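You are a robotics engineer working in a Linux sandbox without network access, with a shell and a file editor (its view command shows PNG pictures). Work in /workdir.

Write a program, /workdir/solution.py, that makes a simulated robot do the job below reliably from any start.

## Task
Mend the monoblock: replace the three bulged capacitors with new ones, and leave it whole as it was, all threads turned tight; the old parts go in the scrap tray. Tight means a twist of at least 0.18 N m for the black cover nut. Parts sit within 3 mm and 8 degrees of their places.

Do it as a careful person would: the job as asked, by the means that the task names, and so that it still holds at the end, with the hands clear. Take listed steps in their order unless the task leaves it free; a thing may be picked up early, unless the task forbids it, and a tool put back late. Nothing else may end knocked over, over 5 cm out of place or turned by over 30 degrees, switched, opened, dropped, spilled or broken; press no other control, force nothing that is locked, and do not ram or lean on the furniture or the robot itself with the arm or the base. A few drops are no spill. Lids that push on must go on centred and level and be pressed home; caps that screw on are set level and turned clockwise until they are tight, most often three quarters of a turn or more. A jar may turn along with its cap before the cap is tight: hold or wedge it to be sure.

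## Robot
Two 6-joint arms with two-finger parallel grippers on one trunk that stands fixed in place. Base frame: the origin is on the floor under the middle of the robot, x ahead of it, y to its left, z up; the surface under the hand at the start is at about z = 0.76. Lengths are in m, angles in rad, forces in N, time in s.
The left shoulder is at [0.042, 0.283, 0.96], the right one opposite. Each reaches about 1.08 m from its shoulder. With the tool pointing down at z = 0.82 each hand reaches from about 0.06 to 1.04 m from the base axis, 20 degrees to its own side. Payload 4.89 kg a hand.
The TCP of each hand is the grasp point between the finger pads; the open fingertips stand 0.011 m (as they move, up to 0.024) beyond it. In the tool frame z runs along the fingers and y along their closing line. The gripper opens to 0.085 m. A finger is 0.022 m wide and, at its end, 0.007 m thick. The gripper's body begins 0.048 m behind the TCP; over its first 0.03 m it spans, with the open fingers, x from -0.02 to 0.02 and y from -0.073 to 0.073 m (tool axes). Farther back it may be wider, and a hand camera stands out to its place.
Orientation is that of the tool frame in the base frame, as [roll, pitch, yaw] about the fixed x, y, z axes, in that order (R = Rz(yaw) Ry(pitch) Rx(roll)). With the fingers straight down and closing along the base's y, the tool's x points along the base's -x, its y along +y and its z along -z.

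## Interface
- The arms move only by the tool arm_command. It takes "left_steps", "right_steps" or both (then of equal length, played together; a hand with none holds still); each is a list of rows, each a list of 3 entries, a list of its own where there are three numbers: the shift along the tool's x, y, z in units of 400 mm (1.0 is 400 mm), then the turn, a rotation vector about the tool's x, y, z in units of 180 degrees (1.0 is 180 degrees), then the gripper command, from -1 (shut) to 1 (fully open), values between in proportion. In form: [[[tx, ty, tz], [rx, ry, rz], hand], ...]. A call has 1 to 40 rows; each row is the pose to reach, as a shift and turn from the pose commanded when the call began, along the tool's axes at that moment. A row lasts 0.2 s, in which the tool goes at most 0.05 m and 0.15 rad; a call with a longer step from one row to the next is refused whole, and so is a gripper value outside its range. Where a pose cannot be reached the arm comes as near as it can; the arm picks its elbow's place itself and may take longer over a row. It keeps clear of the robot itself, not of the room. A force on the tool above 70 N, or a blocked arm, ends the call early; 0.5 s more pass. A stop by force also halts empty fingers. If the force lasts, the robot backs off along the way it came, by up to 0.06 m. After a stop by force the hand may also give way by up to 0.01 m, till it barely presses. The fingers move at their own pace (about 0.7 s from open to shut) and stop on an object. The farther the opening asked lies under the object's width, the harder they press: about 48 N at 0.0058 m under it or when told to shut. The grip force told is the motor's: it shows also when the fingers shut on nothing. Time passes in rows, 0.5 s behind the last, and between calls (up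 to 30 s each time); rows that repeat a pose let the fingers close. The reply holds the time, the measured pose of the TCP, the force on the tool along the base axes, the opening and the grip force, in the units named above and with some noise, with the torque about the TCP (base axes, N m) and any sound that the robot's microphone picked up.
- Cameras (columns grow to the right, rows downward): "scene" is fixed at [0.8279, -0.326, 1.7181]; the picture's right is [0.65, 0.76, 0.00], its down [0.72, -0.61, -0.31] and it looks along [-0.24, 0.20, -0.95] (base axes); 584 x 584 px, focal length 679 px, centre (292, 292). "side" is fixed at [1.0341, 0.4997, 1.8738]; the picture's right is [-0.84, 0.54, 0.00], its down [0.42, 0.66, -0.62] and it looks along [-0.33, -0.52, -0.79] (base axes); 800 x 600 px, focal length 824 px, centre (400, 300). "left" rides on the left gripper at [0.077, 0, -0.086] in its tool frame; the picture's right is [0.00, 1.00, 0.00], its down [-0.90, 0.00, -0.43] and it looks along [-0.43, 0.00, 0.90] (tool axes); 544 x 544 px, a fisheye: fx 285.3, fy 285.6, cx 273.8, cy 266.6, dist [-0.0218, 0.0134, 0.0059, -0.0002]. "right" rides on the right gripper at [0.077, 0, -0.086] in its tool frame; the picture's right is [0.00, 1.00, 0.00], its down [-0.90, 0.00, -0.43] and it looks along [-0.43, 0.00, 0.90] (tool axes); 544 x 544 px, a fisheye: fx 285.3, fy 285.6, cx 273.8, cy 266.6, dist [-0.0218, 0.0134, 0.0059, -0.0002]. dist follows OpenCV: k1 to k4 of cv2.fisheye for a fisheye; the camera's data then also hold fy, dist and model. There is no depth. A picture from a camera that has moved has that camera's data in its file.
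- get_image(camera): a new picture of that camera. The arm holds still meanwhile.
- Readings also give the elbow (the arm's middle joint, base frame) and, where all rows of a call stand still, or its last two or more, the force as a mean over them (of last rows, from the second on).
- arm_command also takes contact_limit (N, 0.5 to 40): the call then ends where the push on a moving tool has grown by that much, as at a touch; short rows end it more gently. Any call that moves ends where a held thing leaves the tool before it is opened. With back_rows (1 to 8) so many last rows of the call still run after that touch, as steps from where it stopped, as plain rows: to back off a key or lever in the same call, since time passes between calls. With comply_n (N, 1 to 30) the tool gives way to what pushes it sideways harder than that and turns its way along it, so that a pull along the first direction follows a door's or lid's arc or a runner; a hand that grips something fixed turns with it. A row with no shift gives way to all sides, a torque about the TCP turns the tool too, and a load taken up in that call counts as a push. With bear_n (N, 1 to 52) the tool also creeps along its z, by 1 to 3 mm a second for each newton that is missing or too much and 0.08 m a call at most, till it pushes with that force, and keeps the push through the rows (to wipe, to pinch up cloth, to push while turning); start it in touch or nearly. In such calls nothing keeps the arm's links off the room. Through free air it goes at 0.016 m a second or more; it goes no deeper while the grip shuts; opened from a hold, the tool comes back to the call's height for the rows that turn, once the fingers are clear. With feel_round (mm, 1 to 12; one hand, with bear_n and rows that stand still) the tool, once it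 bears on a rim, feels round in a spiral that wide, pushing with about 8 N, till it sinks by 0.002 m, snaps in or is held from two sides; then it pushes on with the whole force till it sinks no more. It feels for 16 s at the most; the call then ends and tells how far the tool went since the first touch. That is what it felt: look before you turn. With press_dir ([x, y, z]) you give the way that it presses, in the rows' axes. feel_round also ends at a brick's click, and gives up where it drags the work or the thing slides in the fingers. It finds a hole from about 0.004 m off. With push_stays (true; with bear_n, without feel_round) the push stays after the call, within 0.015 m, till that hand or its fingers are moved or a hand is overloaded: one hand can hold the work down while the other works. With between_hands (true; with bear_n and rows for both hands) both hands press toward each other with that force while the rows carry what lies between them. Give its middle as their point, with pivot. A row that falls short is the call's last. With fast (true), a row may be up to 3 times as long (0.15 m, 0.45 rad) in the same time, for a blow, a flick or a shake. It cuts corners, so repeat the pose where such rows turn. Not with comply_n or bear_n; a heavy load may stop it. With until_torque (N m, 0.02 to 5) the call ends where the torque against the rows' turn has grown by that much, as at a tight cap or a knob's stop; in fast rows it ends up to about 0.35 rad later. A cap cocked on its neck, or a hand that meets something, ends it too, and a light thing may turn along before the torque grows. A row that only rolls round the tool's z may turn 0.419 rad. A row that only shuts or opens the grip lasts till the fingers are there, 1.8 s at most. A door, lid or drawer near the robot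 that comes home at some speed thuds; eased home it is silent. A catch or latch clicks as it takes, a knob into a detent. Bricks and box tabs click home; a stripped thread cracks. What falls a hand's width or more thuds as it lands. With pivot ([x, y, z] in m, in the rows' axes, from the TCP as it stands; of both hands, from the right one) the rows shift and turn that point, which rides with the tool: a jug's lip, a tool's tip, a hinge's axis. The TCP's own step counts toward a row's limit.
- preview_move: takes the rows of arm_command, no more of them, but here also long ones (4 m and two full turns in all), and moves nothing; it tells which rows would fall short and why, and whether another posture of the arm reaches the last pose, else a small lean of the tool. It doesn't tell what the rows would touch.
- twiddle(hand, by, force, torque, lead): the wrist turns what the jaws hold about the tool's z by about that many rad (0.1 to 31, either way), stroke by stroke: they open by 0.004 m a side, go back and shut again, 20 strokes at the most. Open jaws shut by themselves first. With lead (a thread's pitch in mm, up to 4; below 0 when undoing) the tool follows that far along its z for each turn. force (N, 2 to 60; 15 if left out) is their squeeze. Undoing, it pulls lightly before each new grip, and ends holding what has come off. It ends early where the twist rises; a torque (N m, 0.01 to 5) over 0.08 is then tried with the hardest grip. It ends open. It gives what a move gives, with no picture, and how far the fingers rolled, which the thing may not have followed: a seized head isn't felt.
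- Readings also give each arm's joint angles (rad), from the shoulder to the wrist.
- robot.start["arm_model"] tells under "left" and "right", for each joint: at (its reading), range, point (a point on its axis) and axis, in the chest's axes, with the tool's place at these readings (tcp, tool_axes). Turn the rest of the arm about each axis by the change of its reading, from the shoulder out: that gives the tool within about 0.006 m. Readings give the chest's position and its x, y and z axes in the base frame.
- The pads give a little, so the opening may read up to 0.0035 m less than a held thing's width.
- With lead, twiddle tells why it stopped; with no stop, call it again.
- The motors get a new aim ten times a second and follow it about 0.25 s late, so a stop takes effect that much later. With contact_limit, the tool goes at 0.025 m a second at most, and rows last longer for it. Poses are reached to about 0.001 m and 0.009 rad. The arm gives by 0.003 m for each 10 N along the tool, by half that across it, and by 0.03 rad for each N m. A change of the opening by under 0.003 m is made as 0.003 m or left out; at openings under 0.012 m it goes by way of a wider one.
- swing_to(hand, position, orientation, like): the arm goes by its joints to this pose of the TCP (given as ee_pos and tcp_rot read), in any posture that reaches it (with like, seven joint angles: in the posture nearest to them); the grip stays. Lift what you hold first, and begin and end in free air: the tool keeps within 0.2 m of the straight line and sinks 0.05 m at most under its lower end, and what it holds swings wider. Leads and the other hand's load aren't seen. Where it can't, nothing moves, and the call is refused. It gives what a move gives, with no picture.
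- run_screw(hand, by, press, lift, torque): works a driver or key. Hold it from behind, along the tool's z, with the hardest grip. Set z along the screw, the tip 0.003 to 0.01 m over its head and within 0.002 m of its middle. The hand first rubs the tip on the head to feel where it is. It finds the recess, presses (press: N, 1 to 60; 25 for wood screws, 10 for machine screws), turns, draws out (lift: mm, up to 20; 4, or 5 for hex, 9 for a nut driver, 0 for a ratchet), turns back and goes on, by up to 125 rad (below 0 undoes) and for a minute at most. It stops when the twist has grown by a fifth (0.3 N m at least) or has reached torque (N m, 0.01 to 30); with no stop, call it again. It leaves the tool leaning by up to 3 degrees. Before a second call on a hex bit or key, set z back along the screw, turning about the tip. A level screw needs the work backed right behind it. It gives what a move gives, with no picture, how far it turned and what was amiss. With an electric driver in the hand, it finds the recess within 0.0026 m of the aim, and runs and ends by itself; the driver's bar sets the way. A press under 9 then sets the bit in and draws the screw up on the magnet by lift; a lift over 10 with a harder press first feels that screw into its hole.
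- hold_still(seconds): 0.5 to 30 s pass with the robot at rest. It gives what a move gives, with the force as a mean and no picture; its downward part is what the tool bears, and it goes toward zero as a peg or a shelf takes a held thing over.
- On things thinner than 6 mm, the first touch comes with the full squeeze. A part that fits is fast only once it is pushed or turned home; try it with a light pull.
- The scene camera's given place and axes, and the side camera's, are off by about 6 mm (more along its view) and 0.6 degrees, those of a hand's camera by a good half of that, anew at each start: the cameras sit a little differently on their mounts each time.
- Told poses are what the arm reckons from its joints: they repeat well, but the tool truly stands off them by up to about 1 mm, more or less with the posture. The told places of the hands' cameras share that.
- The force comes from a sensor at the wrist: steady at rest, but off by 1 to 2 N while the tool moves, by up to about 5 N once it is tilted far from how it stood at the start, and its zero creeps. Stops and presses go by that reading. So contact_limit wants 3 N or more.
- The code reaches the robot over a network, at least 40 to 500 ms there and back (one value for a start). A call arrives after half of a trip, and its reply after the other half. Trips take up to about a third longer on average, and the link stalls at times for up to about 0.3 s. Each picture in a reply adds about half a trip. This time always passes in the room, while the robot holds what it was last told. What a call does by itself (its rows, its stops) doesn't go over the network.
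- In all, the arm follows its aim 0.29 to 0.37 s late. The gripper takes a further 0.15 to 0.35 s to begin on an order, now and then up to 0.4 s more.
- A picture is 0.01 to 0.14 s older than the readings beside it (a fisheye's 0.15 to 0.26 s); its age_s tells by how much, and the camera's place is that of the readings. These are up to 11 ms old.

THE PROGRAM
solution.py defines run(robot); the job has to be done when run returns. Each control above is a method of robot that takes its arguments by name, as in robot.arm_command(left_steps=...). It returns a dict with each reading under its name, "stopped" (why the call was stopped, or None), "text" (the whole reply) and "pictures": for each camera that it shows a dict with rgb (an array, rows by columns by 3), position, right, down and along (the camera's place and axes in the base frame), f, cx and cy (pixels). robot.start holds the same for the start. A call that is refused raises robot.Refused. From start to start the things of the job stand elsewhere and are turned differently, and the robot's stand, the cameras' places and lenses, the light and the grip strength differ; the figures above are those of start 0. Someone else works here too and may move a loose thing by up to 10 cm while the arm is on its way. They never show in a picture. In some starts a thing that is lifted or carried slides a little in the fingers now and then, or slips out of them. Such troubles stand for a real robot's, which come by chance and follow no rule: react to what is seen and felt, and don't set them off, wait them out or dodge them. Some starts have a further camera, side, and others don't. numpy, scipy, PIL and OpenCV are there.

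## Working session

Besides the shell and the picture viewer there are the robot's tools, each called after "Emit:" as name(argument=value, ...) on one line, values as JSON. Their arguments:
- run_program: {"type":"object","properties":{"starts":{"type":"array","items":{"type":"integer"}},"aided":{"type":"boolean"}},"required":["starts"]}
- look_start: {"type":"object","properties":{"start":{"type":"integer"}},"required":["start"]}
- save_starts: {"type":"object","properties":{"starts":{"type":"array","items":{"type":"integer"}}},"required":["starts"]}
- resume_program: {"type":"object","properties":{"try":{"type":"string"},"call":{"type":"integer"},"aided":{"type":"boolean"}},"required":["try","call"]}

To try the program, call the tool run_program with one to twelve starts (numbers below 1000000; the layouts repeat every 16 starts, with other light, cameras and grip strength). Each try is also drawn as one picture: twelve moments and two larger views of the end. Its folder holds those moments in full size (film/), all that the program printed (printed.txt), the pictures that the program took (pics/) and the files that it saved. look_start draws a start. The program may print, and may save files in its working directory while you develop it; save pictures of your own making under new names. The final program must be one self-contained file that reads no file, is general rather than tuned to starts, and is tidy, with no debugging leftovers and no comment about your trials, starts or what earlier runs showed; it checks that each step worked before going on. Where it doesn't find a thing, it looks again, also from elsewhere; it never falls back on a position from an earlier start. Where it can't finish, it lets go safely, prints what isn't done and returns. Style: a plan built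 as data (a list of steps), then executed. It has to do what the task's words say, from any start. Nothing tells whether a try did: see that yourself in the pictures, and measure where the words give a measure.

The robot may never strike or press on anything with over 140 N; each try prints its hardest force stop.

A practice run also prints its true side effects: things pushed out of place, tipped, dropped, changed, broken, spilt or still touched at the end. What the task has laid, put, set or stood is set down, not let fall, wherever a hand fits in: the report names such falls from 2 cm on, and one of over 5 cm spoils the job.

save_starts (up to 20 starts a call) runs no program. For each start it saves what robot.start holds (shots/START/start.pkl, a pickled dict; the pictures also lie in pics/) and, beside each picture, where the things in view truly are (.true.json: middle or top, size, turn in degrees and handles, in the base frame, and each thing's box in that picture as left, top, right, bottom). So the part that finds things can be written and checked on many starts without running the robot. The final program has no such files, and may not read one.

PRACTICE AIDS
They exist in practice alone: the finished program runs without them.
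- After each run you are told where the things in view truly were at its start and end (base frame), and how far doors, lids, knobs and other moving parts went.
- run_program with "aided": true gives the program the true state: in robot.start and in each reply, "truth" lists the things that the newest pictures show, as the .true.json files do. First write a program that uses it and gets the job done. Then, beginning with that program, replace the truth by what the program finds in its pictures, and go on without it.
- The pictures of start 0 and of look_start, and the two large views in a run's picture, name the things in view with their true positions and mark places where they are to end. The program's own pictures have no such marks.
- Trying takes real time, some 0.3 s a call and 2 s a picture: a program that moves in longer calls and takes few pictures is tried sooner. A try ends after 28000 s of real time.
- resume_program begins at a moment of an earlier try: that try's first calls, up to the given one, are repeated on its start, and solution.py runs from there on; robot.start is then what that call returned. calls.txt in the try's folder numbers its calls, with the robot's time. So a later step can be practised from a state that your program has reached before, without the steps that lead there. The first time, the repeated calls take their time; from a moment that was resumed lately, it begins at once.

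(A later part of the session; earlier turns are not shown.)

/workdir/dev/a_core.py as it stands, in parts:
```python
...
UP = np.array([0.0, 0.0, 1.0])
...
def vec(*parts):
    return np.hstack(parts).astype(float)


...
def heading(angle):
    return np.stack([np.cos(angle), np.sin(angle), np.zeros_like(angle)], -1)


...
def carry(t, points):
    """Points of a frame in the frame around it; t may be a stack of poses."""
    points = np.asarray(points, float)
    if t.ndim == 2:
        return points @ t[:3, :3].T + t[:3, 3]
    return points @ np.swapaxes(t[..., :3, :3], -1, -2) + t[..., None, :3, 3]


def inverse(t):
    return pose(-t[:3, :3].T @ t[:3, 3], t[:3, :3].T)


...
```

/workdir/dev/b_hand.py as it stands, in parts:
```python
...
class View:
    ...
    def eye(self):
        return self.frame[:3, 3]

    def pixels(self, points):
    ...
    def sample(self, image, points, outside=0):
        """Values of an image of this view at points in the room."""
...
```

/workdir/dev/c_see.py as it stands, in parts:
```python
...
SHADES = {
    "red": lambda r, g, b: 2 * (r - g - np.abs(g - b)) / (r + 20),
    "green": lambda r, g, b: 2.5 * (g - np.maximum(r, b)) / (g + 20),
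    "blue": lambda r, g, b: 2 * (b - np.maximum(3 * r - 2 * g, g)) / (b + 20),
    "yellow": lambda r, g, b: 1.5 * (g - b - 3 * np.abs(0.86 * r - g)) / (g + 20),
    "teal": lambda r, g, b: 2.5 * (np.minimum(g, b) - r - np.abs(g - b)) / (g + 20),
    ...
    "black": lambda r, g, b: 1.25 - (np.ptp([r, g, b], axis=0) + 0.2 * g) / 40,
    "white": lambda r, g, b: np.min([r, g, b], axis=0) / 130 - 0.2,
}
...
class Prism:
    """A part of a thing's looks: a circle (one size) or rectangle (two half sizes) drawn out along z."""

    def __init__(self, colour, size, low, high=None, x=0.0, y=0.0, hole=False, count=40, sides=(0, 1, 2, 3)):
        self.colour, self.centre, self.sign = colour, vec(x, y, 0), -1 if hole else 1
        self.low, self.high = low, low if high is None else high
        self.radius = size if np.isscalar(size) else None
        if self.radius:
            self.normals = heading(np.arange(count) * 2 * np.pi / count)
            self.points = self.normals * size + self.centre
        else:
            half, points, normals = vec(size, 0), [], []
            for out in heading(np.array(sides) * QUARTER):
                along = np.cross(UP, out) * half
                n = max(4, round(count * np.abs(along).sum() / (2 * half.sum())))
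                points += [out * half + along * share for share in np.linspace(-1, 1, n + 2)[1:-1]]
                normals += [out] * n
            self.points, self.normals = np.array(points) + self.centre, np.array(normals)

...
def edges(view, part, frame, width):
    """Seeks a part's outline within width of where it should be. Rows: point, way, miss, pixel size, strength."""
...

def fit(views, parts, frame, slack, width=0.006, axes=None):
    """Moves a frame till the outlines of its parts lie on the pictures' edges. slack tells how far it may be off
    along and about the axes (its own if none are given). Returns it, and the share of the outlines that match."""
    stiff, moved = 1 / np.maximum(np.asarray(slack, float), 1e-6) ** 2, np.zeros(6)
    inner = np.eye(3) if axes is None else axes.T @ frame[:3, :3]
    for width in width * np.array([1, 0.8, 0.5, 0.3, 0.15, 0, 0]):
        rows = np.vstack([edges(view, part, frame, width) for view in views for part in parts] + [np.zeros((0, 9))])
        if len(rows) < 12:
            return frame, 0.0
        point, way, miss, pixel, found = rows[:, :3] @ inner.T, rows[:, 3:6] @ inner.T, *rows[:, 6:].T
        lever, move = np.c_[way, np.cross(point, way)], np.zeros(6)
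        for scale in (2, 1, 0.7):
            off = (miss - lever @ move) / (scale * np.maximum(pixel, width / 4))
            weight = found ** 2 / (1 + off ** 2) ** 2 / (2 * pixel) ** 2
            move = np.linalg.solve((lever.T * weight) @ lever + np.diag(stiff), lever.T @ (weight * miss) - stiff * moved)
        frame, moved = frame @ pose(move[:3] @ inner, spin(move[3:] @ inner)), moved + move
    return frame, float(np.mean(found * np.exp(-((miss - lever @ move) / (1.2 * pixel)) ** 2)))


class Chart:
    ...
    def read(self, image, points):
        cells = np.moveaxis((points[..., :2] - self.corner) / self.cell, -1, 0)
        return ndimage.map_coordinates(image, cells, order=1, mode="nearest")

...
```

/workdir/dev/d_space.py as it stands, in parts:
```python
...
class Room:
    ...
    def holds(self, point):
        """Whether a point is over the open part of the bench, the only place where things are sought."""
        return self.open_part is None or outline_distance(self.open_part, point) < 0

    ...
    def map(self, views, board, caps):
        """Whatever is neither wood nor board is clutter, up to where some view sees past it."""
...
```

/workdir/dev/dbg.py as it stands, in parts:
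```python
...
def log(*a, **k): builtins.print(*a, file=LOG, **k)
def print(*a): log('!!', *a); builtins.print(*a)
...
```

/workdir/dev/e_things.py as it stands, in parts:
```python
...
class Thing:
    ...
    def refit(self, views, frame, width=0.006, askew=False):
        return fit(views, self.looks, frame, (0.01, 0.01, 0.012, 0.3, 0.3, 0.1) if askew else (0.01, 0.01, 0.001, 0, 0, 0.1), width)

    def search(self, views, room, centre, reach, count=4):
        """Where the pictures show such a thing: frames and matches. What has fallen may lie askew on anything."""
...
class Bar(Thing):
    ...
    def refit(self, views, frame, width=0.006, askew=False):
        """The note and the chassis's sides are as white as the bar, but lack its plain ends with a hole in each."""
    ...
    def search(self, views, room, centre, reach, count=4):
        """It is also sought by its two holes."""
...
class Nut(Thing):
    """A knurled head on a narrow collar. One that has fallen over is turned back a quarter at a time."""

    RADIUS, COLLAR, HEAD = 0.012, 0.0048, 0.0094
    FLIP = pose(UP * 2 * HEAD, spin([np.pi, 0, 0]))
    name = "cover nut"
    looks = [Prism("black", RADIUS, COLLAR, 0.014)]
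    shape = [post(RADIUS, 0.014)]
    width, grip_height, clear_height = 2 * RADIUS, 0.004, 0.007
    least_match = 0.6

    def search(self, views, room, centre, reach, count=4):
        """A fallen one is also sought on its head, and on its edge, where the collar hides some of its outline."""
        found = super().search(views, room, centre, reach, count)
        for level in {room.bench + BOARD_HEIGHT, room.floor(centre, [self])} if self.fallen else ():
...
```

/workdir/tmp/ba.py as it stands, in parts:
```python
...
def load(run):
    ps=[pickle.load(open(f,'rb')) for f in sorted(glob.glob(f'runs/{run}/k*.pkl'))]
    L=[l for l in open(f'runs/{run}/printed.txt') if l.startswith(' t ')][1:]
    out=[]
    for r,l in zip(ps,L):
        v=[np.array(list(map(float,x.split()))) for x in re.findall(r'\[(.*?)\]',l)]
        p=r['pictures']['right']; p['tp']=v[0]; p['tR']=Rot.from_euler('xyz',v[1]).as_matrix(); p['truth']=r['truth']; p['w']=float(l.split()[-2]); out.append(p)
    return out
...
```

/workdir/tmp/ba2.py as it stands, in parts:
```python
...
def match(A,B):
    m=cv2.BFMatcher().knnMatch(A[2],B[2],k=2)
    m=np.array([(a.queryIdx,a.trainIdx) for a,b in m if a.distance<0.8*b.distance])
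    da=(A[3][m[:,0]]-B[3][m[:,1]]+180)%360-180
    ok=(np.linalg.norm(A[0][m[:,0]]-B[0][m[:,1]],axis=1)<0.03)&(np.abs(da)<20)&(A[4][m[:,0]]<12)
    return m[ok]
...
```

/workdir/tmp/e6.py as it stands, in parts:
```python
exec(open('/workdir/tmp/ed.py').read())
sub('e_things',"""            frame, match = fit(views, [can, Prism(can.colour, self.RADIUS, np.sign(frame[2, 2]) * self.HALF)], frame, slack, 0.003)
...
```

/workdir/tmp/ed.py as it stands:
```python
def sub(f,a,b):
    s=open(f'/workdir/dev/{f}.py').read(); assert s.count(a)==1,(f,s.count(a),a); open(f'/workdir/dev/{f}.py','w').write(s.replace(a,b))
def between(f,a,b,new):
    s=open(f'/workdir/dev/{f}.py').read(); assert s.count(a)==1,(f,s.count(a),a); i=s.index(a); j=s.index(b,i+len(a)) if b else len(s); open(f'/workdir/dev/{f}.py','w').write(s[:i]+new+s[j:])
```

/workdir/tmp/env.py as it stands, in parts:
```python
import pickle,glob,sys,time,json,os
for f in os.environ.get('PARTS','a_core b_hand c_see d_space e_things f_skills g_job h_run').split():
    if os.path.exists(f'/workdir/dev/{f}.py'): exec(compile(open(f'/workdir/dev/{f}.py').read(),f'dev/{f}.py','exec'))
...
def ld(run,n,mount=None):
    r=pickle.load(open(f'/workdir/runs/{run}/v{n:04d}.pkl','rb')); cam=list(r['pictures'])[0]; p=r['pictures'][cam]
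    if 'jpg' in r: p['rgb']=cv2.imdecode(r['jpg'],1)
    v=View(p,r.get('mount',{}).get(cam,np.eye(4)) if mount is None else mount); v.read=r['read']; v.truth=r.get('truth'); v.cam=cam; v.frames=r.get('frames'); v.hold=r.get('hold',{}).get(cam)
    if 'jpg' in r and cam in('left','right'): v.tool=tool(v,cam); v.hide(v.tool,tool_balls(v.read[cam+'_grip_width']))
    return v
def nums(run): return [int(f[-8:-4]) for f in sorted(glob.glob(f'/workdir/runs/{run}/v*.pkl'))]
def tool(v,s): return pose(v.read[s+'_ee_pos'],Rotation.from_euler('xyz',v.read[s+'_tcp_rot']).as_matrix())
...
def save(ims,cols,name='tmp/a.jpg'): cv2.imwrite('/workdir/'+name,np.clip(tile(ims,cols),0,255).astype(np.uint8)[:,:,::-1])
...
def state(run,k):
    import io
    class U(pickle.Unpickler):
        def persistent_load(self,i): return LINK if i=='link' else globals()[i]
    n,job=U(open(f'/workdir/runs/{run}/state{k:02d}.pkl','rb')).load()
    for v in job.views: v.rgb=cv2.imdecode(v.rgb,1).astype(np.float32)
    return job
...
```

```bash
cd /workdir && nproc && cat > tmp/t31.py <<'EOF'
exec(open('/workdir/tmp/env.py').read())
from multiprocessing import Pool
cv2.setNumThreads(1)
def work(run):
    out=[]
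    for n in nums(run):
        v=ld(run,n)
        if v.cam not in('left','right') or not v.frames or n<40: continue
        for t in v.truth or []:
            if 'nut' not in t['name']: continue
            c=np.array(t.get('centre',t.get('top')))
            if v.hold and v.hold[0]=='cover nut' and np.linalg.norm(c-v.tool[:3,3])<0.04: continue
            if np.linalg.norm(c-v.tool[:3,3])>0.085: continue
            fr=[f for nm,f in v.frames if nm=='cover nut' and f is not None and np.linalg.norm(f[:3,3]+UP*0.007-c)<0.004 and f[2,2]>0.99]
            if not fr: continue
            f=fr[0]
            if v.sample(v.usable,f[:3,3][None])[0]==0: continue
            sl=(0.005,0.005,0.0001,0,0,0.05)
            m=[fit([v],[Prism(c_,0.012,0.0048,0.014)],f,sl,0.006,np.eye(3))[1] for c_ in('black','grey')]
            top=np.median(v.sample(v.rgb,carry(f,heading(np.arange(12)*np.pi/6)*0.008+UP*0.014)),0)
            u=v.pixels(f[:3,3]+UP*0.01)
            out.append((run,n,m,top,f[2,3],cv2.getRectSubPix(v.rgb,(90,90),tuple(u.astype(float))).astype(np.uint8)))
    return out
runs=[r[14:] for r in sorted(glob.glob('/workdir/runs/0[23][7890]_*')) if r[14:17] in('027','028','029','030')]
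with Pool(4) as p: R=sum(p.map(work,runs),[])
pickle.dump(R,open('tmp/nutviews.pkl','wb'))
m=np.array([r[2] for r in R]); print(len(R),np.percentile(m[:,0],[0,1,2,5,10,25,50,75]),np.percentile(m.max(1),[0,1,2,5,10,25,50,75]))
R.sort(key=lambda r:r[2][0])
for r in R[:40]: print(r[0],r[1],np.round(r[2],2),r[3].round(),'%.3f'%r[4])
save([cv2.resize(r[5],None,fx=1.6,fy=1.6) for r in R[:40]],10)
EOF
time python3 tmp/t31.py
```

```text
2
905 [0.0593 0.1027 0.2098 0.548  0.6083 0.7444 0.8055 0.8521] [0.0839 0.3396 0.4914 0.5608 0.616  0.7451 0.8063 0.8521]
030_start62 290 [0.06 0.55] [153. 167. 185.] 0.772
030_start62 266 [0.06 0.55] [148. 161. 180.] 0.772
030_start62 261 [0.07 0.56] [152. 166. 184.] 0.772
027_start33 398 [0.08 0.07] [44. 54. 55.] 0.772
030_start62 156 [0.09 0.55] [184. 201. 223.] 0.772
030_start62 239 [0.09 0.58] [154. 168. 187.] 0.772
030_start62 212 [0.09 0.63] [151. 164. 183.] 0.772
030_start62 207 [0.1  0.56] [151. 164. 183.] 0.772
030_start62 234 [0.1  0.55] [148. 162. 180.] 0.772
030_start62 185 [0.1  0.57] [144. 157. 175.] 0.772
030_start62 312 [0.12 0.56] [147. 161. 179.] 0.772
027_start36 355 [0.13 0.11] [ 27.  45. 115.] 0.772
030_start75 493 [0.13 0.08] [23. 31. 29.] 0.772
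030_start62 180 [0.13 0.58] [152. 166. 183.] 0.772
030_start62 158 [0.15 0.56] [147. 161. 179.] 0.772
030_start62 278 [0.17 0.59] [140. 153. 170.] 0.772
030_start75 421 [0.17 0.07] [23. 31. 28.] 0.772
030_start75 445 [0.19 0.18] [28. 35. 31.] 0.772
029_start49 151 [0.21 0.49] [159. 176. 182.] 0.772
030_start60 153 [0.21 0.54] [185. 193. 203.] 0.772
030_start75 696 [0.22 0.23] [85. 63. 46.] 0.772
030_start75 674 [0.23 0.19] [72. 55. 39.] 0.772
030_start60 97 [0.27 0.34] [202. 209. 219.] 0.848
029_start43 467 [0.33 0.15] [33. 43. 44.] 0.773
030_start75 443 [0.34 0.15] [27. 32. 32.] 0.772
030_start75 469 [0.36 0.25] [23. 25. 29.] 0.772
030_start62 99 [0.37 0.44] [183. 197. 220.] 0.848
029_start43 448 [0.39 0.14] [26. 38. 41.] 0.773
028_start44 129 [0.39 0.38] [55. 54. 52.] 0.854
030_start60 741 [0.39 0.56] [153. 159. 168.] 0.772
028_start44 127 [0.4  0.31] [32. 29. 27.] 0.854
029_start49 625 [0.42 0.54] [137. 151. 156.] 0.772
030_start75 467 [0.42 0.31] [25. 34. 30.] 0.772
030_start43 468 [0.43 0.2 ] [ 88.  95. 101.] 0.773
028_start44 125 [0.45 0.35] [23. 22. 21.] 0.854
029_start51 152 [0.5  0.54] [113. 119. 133.] 0.772
027_start41 514 [0.5  0.46] [44. 45. 47.] 0.772
029_start48 486 [0.5  0.29] [49. 49. 51.] 0.772
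030_start61 607 [0.52 0.38] [41. 41. 41.] 0.772
029_start51 97 [0.52 0.5 ] [144. 151. 168.] 0.848
real	1m33.396s
user	2m37.894s
sys	0m22.995s
```

View /workdir/tmp/a.jpg

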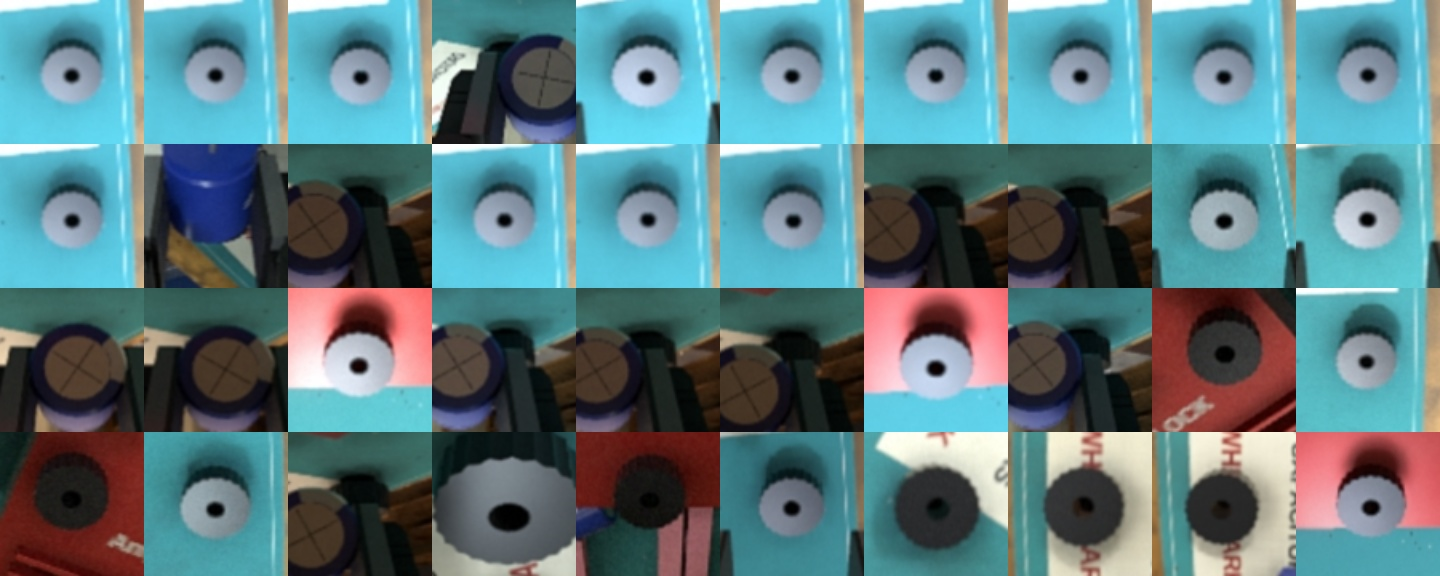

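```bash
cd /workdir && cat > tmp/e40.py <<'EOF'
exec(open('/workdir/tmp/ed.py').read())
sub('c_see','''    "white": lambda''','''    "glare": lambda r, g, b: np.minimum(SHADES["grey"](r, g, b), g / 60 - 1),
    "white": lambda''')
sub('c_see','''hole=False, count=40, sides=(0, 1, 2, 3)):
        self.colour, self.centre, self.sign = colour, vec(x, y, 0), -1 if hole else 1''','''hole=False, glossy=False, count=40, sides=(0, 1, 2, 3)):
        self.colour, self.centre, self.sign, self.glossy = colour, vec(x, y, 0), -1 if hole else 1, glossy''')
sub('c_see','''def fit(views, parts''','''def outline(view, part, frame, width):
    """The edges of a part; where its end mirrors a lamp, those of that bright disc."""
    rows = edges(view, part, frame, width)
    if not part.glossy:
        return rows
    end = np.clip(carry(inverse(frame), view.eye)[2], part.low, part.high)
    lit = edges(view, Prism("glare", part.radius, end), frame, width)
    return lit if 0.65 * lit[:, -1].sum() > rows[:, -1].sum() else rows


def fit(views, parts''')
sub('c_see','np.vstack([edges(view, part, frame, width) for view','np.vstack([outline(view, part, frame, width) for view')
sub('e_things','Prism("black", RADIUS, COLLAR, 0.014)]','Prism("black", RADIUS, COLLAR, 0.014, glossy=True)]')
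EOF
python3 tmp/e40.py
cat > tmp/t32.py <<'EOF'
exec(open('/workdir/tmp/env.py').read())
R=pickle.load(open('tmp/nutviews.pkl','rb'))
sl=(0.005,0.005,0.0001,0,0,0.05)
out=[]
for run,n,m,top,z,im in R:
    v=ld(run,n)
    f=min([f for nm,f in v.frames if nm=='cover nut' and f is not None and abs(f[2,3]-z)<1e-9],key=lambda f:np.linalg.norm(f[:3,3]-v.tool[:3,3]))
    a=fit([v],[Prism('black',0.012,0.0048,0.014)],f,sl,0.006,np.eye(3)); b=fit([v],Nut.looks,f,sl,0.006,np.eye(3))
    if abs(a[1]-b[1])>0.005: print(run,n,'held' if v.hold else '','%.2f -> %.2f'%(a[1],b[1]),((a[0]-f)[:2,3]*1000).round(1),((b[0]-f)[:2,3]*1000).round(1),top.round())
    if not v.hold: out.append(b[1])
print(np.percentile(out,[0,0.5,1,2,5,10,25,50]))
vs=[ld('030_start62',n) for n in(158,160,162)]
f=[f for nm,f in vs[0].frames if nm=='cover nut'][1]
print([Nut().refit([v],f)[1] for v in vs],Nut().refit(vs,f))
v=ld('030_start62',146); print(fit([v],Nut.looks,v.tool@v.hold[1],(0.003, 0.0004, 0.0015, 0.003, 0.04, 0.003),0.006,v.tool[:3,:3]), v.tool@v.hold[1])
EOF
time python3 tmp/t32.py
```

```text
027_start33 398 held 0.08 -> 0.39 [-0.1 -0.5] [-3.4 -0.5] [44. 54. 55.]
029_start49 151  0.21 -> 0.87 [-0.1  0.1] [-0.3  0. ] [159. 176. 182.]
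029_start49 625  0.42 -> 0.83 [0.2 0. ] [ 0.  -0.1] [137. 151. 156.]
029_start51 152  0.50 -> 0.85 [ 0.3 -0.2] [ 0.  -0.2] [113. 119. 133.]
030_start60 97  0.27 -> 0.67 [0.6 0.1] [0.4 0.1] [202. 209. 219.]
030_start60 153  0.21 -> 0.88 [ 0.1 -0.5] [ 0.1 -0.5] [185. 193. 203.]
030_start60 741  0.39 -> 0.89 [ 0.7 -0.7] [ 0.5 -0.8] [153. 159. 168.]
030_start62 99  0.37 -> 0.74 [-0.1  0.9] [0.  0.8] [183. 197. 220.]
030_start62 156  0.09 -> 0.92 [ 0.3 -0. ] [0.4 0. ] [184. 201. 223.]
030_start62 158  0.15 -> 0.91 [-0.1 -0. ] [-0.1 -0.2] [147. 161. 179.]
030_start62 180  0.13 -> 0.91 [-0.3  0. ] [-0.3  0. ] [152. 166. 183.]
030_start62 185  0.10 -> 0.92 [ 0.1 -0.2] [-0.2 -0.3] [144. 157. 175.]
030_start62 207  0.10 -> 0.92 [-0.1  0.2] [-0.3  0.2] [151. 164. 183.]
030_start62 212  0.09 -> 0.91 [-0.2  0. ] [-0.1 -0.2] [151. 164. 183.]
030_start62 234  0.10 -> 0.92 [0.  0.5] [0.  0.4] [148. 162. 180.]
030_start62 239  0.09 -> 0.92 [-0.1  0.2] [-0.  0.] [154. 168. 187.]
030_start62 261  0.07 -> 0.91 [-0.2  0.7] [-0.4  0.5] [152. 166. 184.]
030_start62 266  0.06 -> 0.91 [ 0.2 -0.1] [ 0.1 -0.3] [148. 161. 180.]
030_start62 278  0.17 -> 0.92 [-0.7  0.5] [-0.6  0.5] [140. 153. 170.]
030_start62 290  0.06 -> 0.91 [0.1 0. ] [-0.1 -0.1] [153. 167. 185.]
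030_start62 312  0.12 -> 0.93 [-0.   0.4] [-0.2  0.3] [147. 161. 179.]
[0.392  0.5159 0.548  0.5636 0.6013 0.697  0.7663 0.8163]
[0.9145387163976821, 0.5636036956827307, 0.5937954184054052] (array([[ 0.0006,  1.    ,  0.    ,  0.6678],
       [-1.    ,  0.0006,  0.    ,  0.07  ],
       [ 0.    , -0.    ,  1.    ,  0.7717],
       [ 0.    ,  0.    ,  0.    ,  1.    ]]), 0.6933362486099719)
(array([[ 0.0013,  1.    ,  0.0058,  0.6674],
       [-1.    ,  0.0013,  0.001 ,  0.0707],
       [ 0.001 , -0.0058,  1.    ,  0.7926],
       [ 0.    ,  0.    ,  0.    ,  1.    ]]), 0.9604674135186421) [[ 0.0013  1.      0.0052  0.6673]
 [-1.      0.0013 -0.0029  0.0701]
 [-0.0029 -0.0052  1.      0.7925]
 [ 0.      0.      0.      1.    ]]
real	1m0.347s
user	0m55.414s
sys	0m4.947s
```

```bash
cd /workdir && cat > tmp/t33.py <<'EOF'
exec(open('/workdir/tmp/env.py').read())
import re
from multiprocessing import Pool
cv2.setNumThreads(1)
def work(run):
    L=open(f'/workdir/runs/{run}/log.txt').read().split('\n'); pics=[]; out=[]
    try: job=state(run,2)
    except Exception as e: return []
    room=job.room
    for l in L:
        m=re.match(r'\s+\[(\d+)\] pic',l)
        if m: pics.append(int(m[1]))
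        if l.startswith('   locate') and 'cover nut' in l:
            vs=[ld(run,n) for n in pics[-3:]]
            p=np.array([float(x) for x in re.search(r'<(\S+) (\S+) (\S+)',l).groups()])
            T=[np.array(t.get('centre',t.get('top'))) for v in vs for t in v.truth if 'nut' in t['name']]
            nut=Nut(); nut.mounted=False
            if p[2]>0.8: continue
            found=[(f,m) for f,m in nut.search(vs,room,p,0.13) if room.holds(f[:3,3])]
            true=[m for f,m in found if np.linalg.norm(f[:2,3]-p[:2])<0.004]
            false=[(m,f[:3,3]) for f,m in found if all(np.linalg.norm(f[:2,3]-t[:2])>0.015 for t in T)]
            out.append((run,pics[-1],max(true,default=0),max(false,key=lambda x:x[0],default=(0,None))))
    return out
runs=[r[14:] for r in sorted(glob.glob('/workdir/runs/0[23][7890]_*')) if r[14:17] in('027','028','029','030')]
with Pool(2) as p: R=sum(p.map(work,runs),[])
print(len(R))
for r in sorted(R,key=lambda r:r[2])[:12]: print(r)
print()
for r in sorted(R,key=lambda r:-r[3][0])[:12]: print(r)
EOF
time python3 tmp/t33.py
```

```text
75
('029_start43', 1367, 0.5587497510630014, (0.1125094424972082, array([ 0.9025, -0.0253,  0.7729])))
('028_start43', 831, 0.6337087873051416, (0.10757069217504008, array([ 0.8323, -0.1062,  0.7727])))
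('028_start45', 796, 0.6480914016470407, (0.15085262346087316, array([ 0.7996, -0.1311,  0.7602])))
('029_start59', 783, 0.6580094952824903, (0, None))
('029_start48', 715, 0.6646638476619565, (0.20652817394571446, array([ 0.747 , -0.1339,  0.7714])))
('028_start43', 966, 0.667715755958801, (0.08848883853036763, array([ 0.8963, -0.2076,  0.7608])))
('030_start54', 761, 0.6893580751505497, (0.1869935809627999, array([ 0.7309, -0.1534,  0.7715])))
('029_start46', 701, 0.6987100224002438, (0, None))
('030_start61', 804, 0.7085318322318112, (0.1917807531408041, array([ 0.7961, -0.1334,  0.7723])))
('029_start38', 752, 0.7163525815661527, (0.16539597367847034, array([ 0.7047, -0.122 ,  0.7715])))
('027_start36', 774, 0.7238148836404309, (0.20830718328339087, array([ 0.8565, -0.1548,  0.7602])))
('027_start32', 810, 0.7303132193954984, (0, None))

('030_start56', 785, 0.8118274210033037, (0.22388872205109822, array([ 0.7986, -0.1833,  0.771 ])))
('027_start36', 686, 0.8158033373890377, (0.21493563346238148, array([0.7852, 0.0692, 0.7601])))
('027_start36', 774, 0.7238148836404309, (0.20830718328339087, array([ 0.8565, -0.1548,  0.7602])))
('029_start49', 625, 0.8448409184249821, (0.2075804914596717, array([0.69  , 0.0296, 0.7724])))
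('029_start48', 715, 0.6646638476619565, (0.20652817394571446, array([ 0.747 , -0.1339,  0.7714])))
('029_start51', 733, 0.7938396985959337, (0.2048472367000323, array([0.7289, 0.0688, 0.7603])))
('027_start46', 1167, 0.779338625669906, (0.20136127926537617, array([ 0.7292, -0.1386,  0.7725])))
('027_start33', 651, 0.8165088129994468, (0.19641815968705545, array([0.6902, 0.0144, 0.76  ])))
('030_start61', 804, 0.7085318322318112, (0.1917807531408041, array([ 0.7961, -0.1334,  0.7723])))
('030_start56', 700, 0.8300304913184889, (0.19046575716601527, array([0.7391, 0.0211, 0.7595])))
('028_start57', 652, 0.8458858895385619, (0.18926971785130636, array([0.6386, 0.0208, 0.7604])))
('028_start46', 831, 0.7742206050726896, (0.18721258889937833, array([ 0.7326, -0.1413,  0.7715])))
real	0m41.998s
user	1m16.699s
sys	0m3.966s
```

```bash
cd /workdir && sed -e 's/nut.mounted=False/nut.mounted=False; nut.fallen=True/' -e 's/if p\[2\]>0.8: continue/pass/' tmp/t33.py > tmp/t34.py && time python3 tmp/t34.py; grep -n "fallen" dev/g_job.py dev/f_skills.py dev/h_run.py
```

```text
76
('029_start43', 1367, 0.5587497510630014, (0.3122383076708253, array([ 0.9054, -0.0255,  0.7896])))
('028_start43', 831, 0.6337087873051416, (0.3380181489398865, array([ 0.8158, -0.0932,  0.7889])))
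('028_start45', 796, 0.6480914016470407, (0.3860472701982889, array([ 0.7848, -0.1304,  0.7907])))
('029_start59', 783, 0.6580094952824903, (np.float64(0.2813831967158825), array([ 0.7807, -0.1785,  0.8066])))
('029_start48', 715, 0.6646638476619565, (0.49204312466676237, array([ 0.7529, -0.1592,  0.7811])))
('028_start43', 966, 0.667715755958801, (0.2799208626164688, array([ 0.8968, -0.2233,  0.7889])))
('030_start54', 761, 0.6893580751505497, (0.3086273819066086, array([ 0.7297, -0.1546,  0.7725])))
('027_start47', 94, np.float64(0.6904207693164378), (0.35131948266847574, array([ 0.7099, -0.1111,  0.7744])))
('029_start46', 701, 0.6987100224002438, (np.float64(0.24358438371377758), array([0.7045, 0.0412, 0.8103])))
('030_start61', 804, 0.7085318322318112, (0.37207577335259184, array([ 0.7485, -0.1241,  0.7867])))
('029_start38', 752, 0.7163525815661527, (np.float64(0.2389863819431704), array([ 0.7256, -0.1271,  0.8516])))
('027_start36', 774, 0.7238148836404309, (0.3718139934236551, array([ 0.8353, -0.1502,  0.7995])))

('029_start48', 715, 0.6646638476619565, (0.49204312466676237, array([ 0.7529, -0.1592,  0.7811])))
('029_start49', 654, 0.8142083857362871, (np.float64(0.45943240779661576), array([0.8308, 0.2235, 0.8505])))
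('029_start44', 752, 0.7400039404955276, (np.float64(0.45808839598627366), array([ 0.7881, -0.1733,  0.8165])))
('030_start60', 859, 0.7438730881426435, (np.float64(0.4292861405298993), array([ 0.7883, -0.1766,  0.8175])))
('030_start54', 790, 0.7941866511519267, (np.float64(0.4158733291489617), array([ 0.7577, -0.2688,  0.8538])))
('027_start40', 746, 0.7358721143851089, (0.4122307285565748, array([ 0.7568, -0.1721,  0.7811])))
('027_start46', 1167, 0.779338625669906, (0.41160032526692086, array([ 0.7333, -0.1403,  0.7882])))
('027_start41', 658, 0.8729486024023958, (0.3944880805973085, array([ 0.6323, -0.0181,  0.7958])))
('030_start75', 850, 0.7717225011215227, (0.38921861111312217, array([ 0.8123, -0.024 ,  0.7884])))
('028_start45', 796, 0.6480914016470407, (0.3860472701982889, array([ 0.7848, -0.1304,  0.7907])))
('030_start63', 716, 0.8284379214819831, (np.float64(0.37616525392699207), array([ 0.7345, -0.2585,  0.8536])))
('030_start43', 708, 0.7355594602494363, (0.37373306963121855, array([ 0.8152, -0.0882,  0.7884])))
dev/g_job.py:47:        """Whether a part shows in its seat; one that does not is taken to have fallen."""
dev/g_job.py:163:                thing.fallen = False
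dev/g_job.py:225:        if thing.fallen:
dev/g_job.py:313:        if nut.fallen:
dev/f_skills.py:90:        return frame if match > 0.6 * GOOD_MATCH and apart(frame, thing.frame) < thing.play * (1 + thing.fallen) else None
real	8m2.312s
user	13m25.664s
sys	0m3.686s
```

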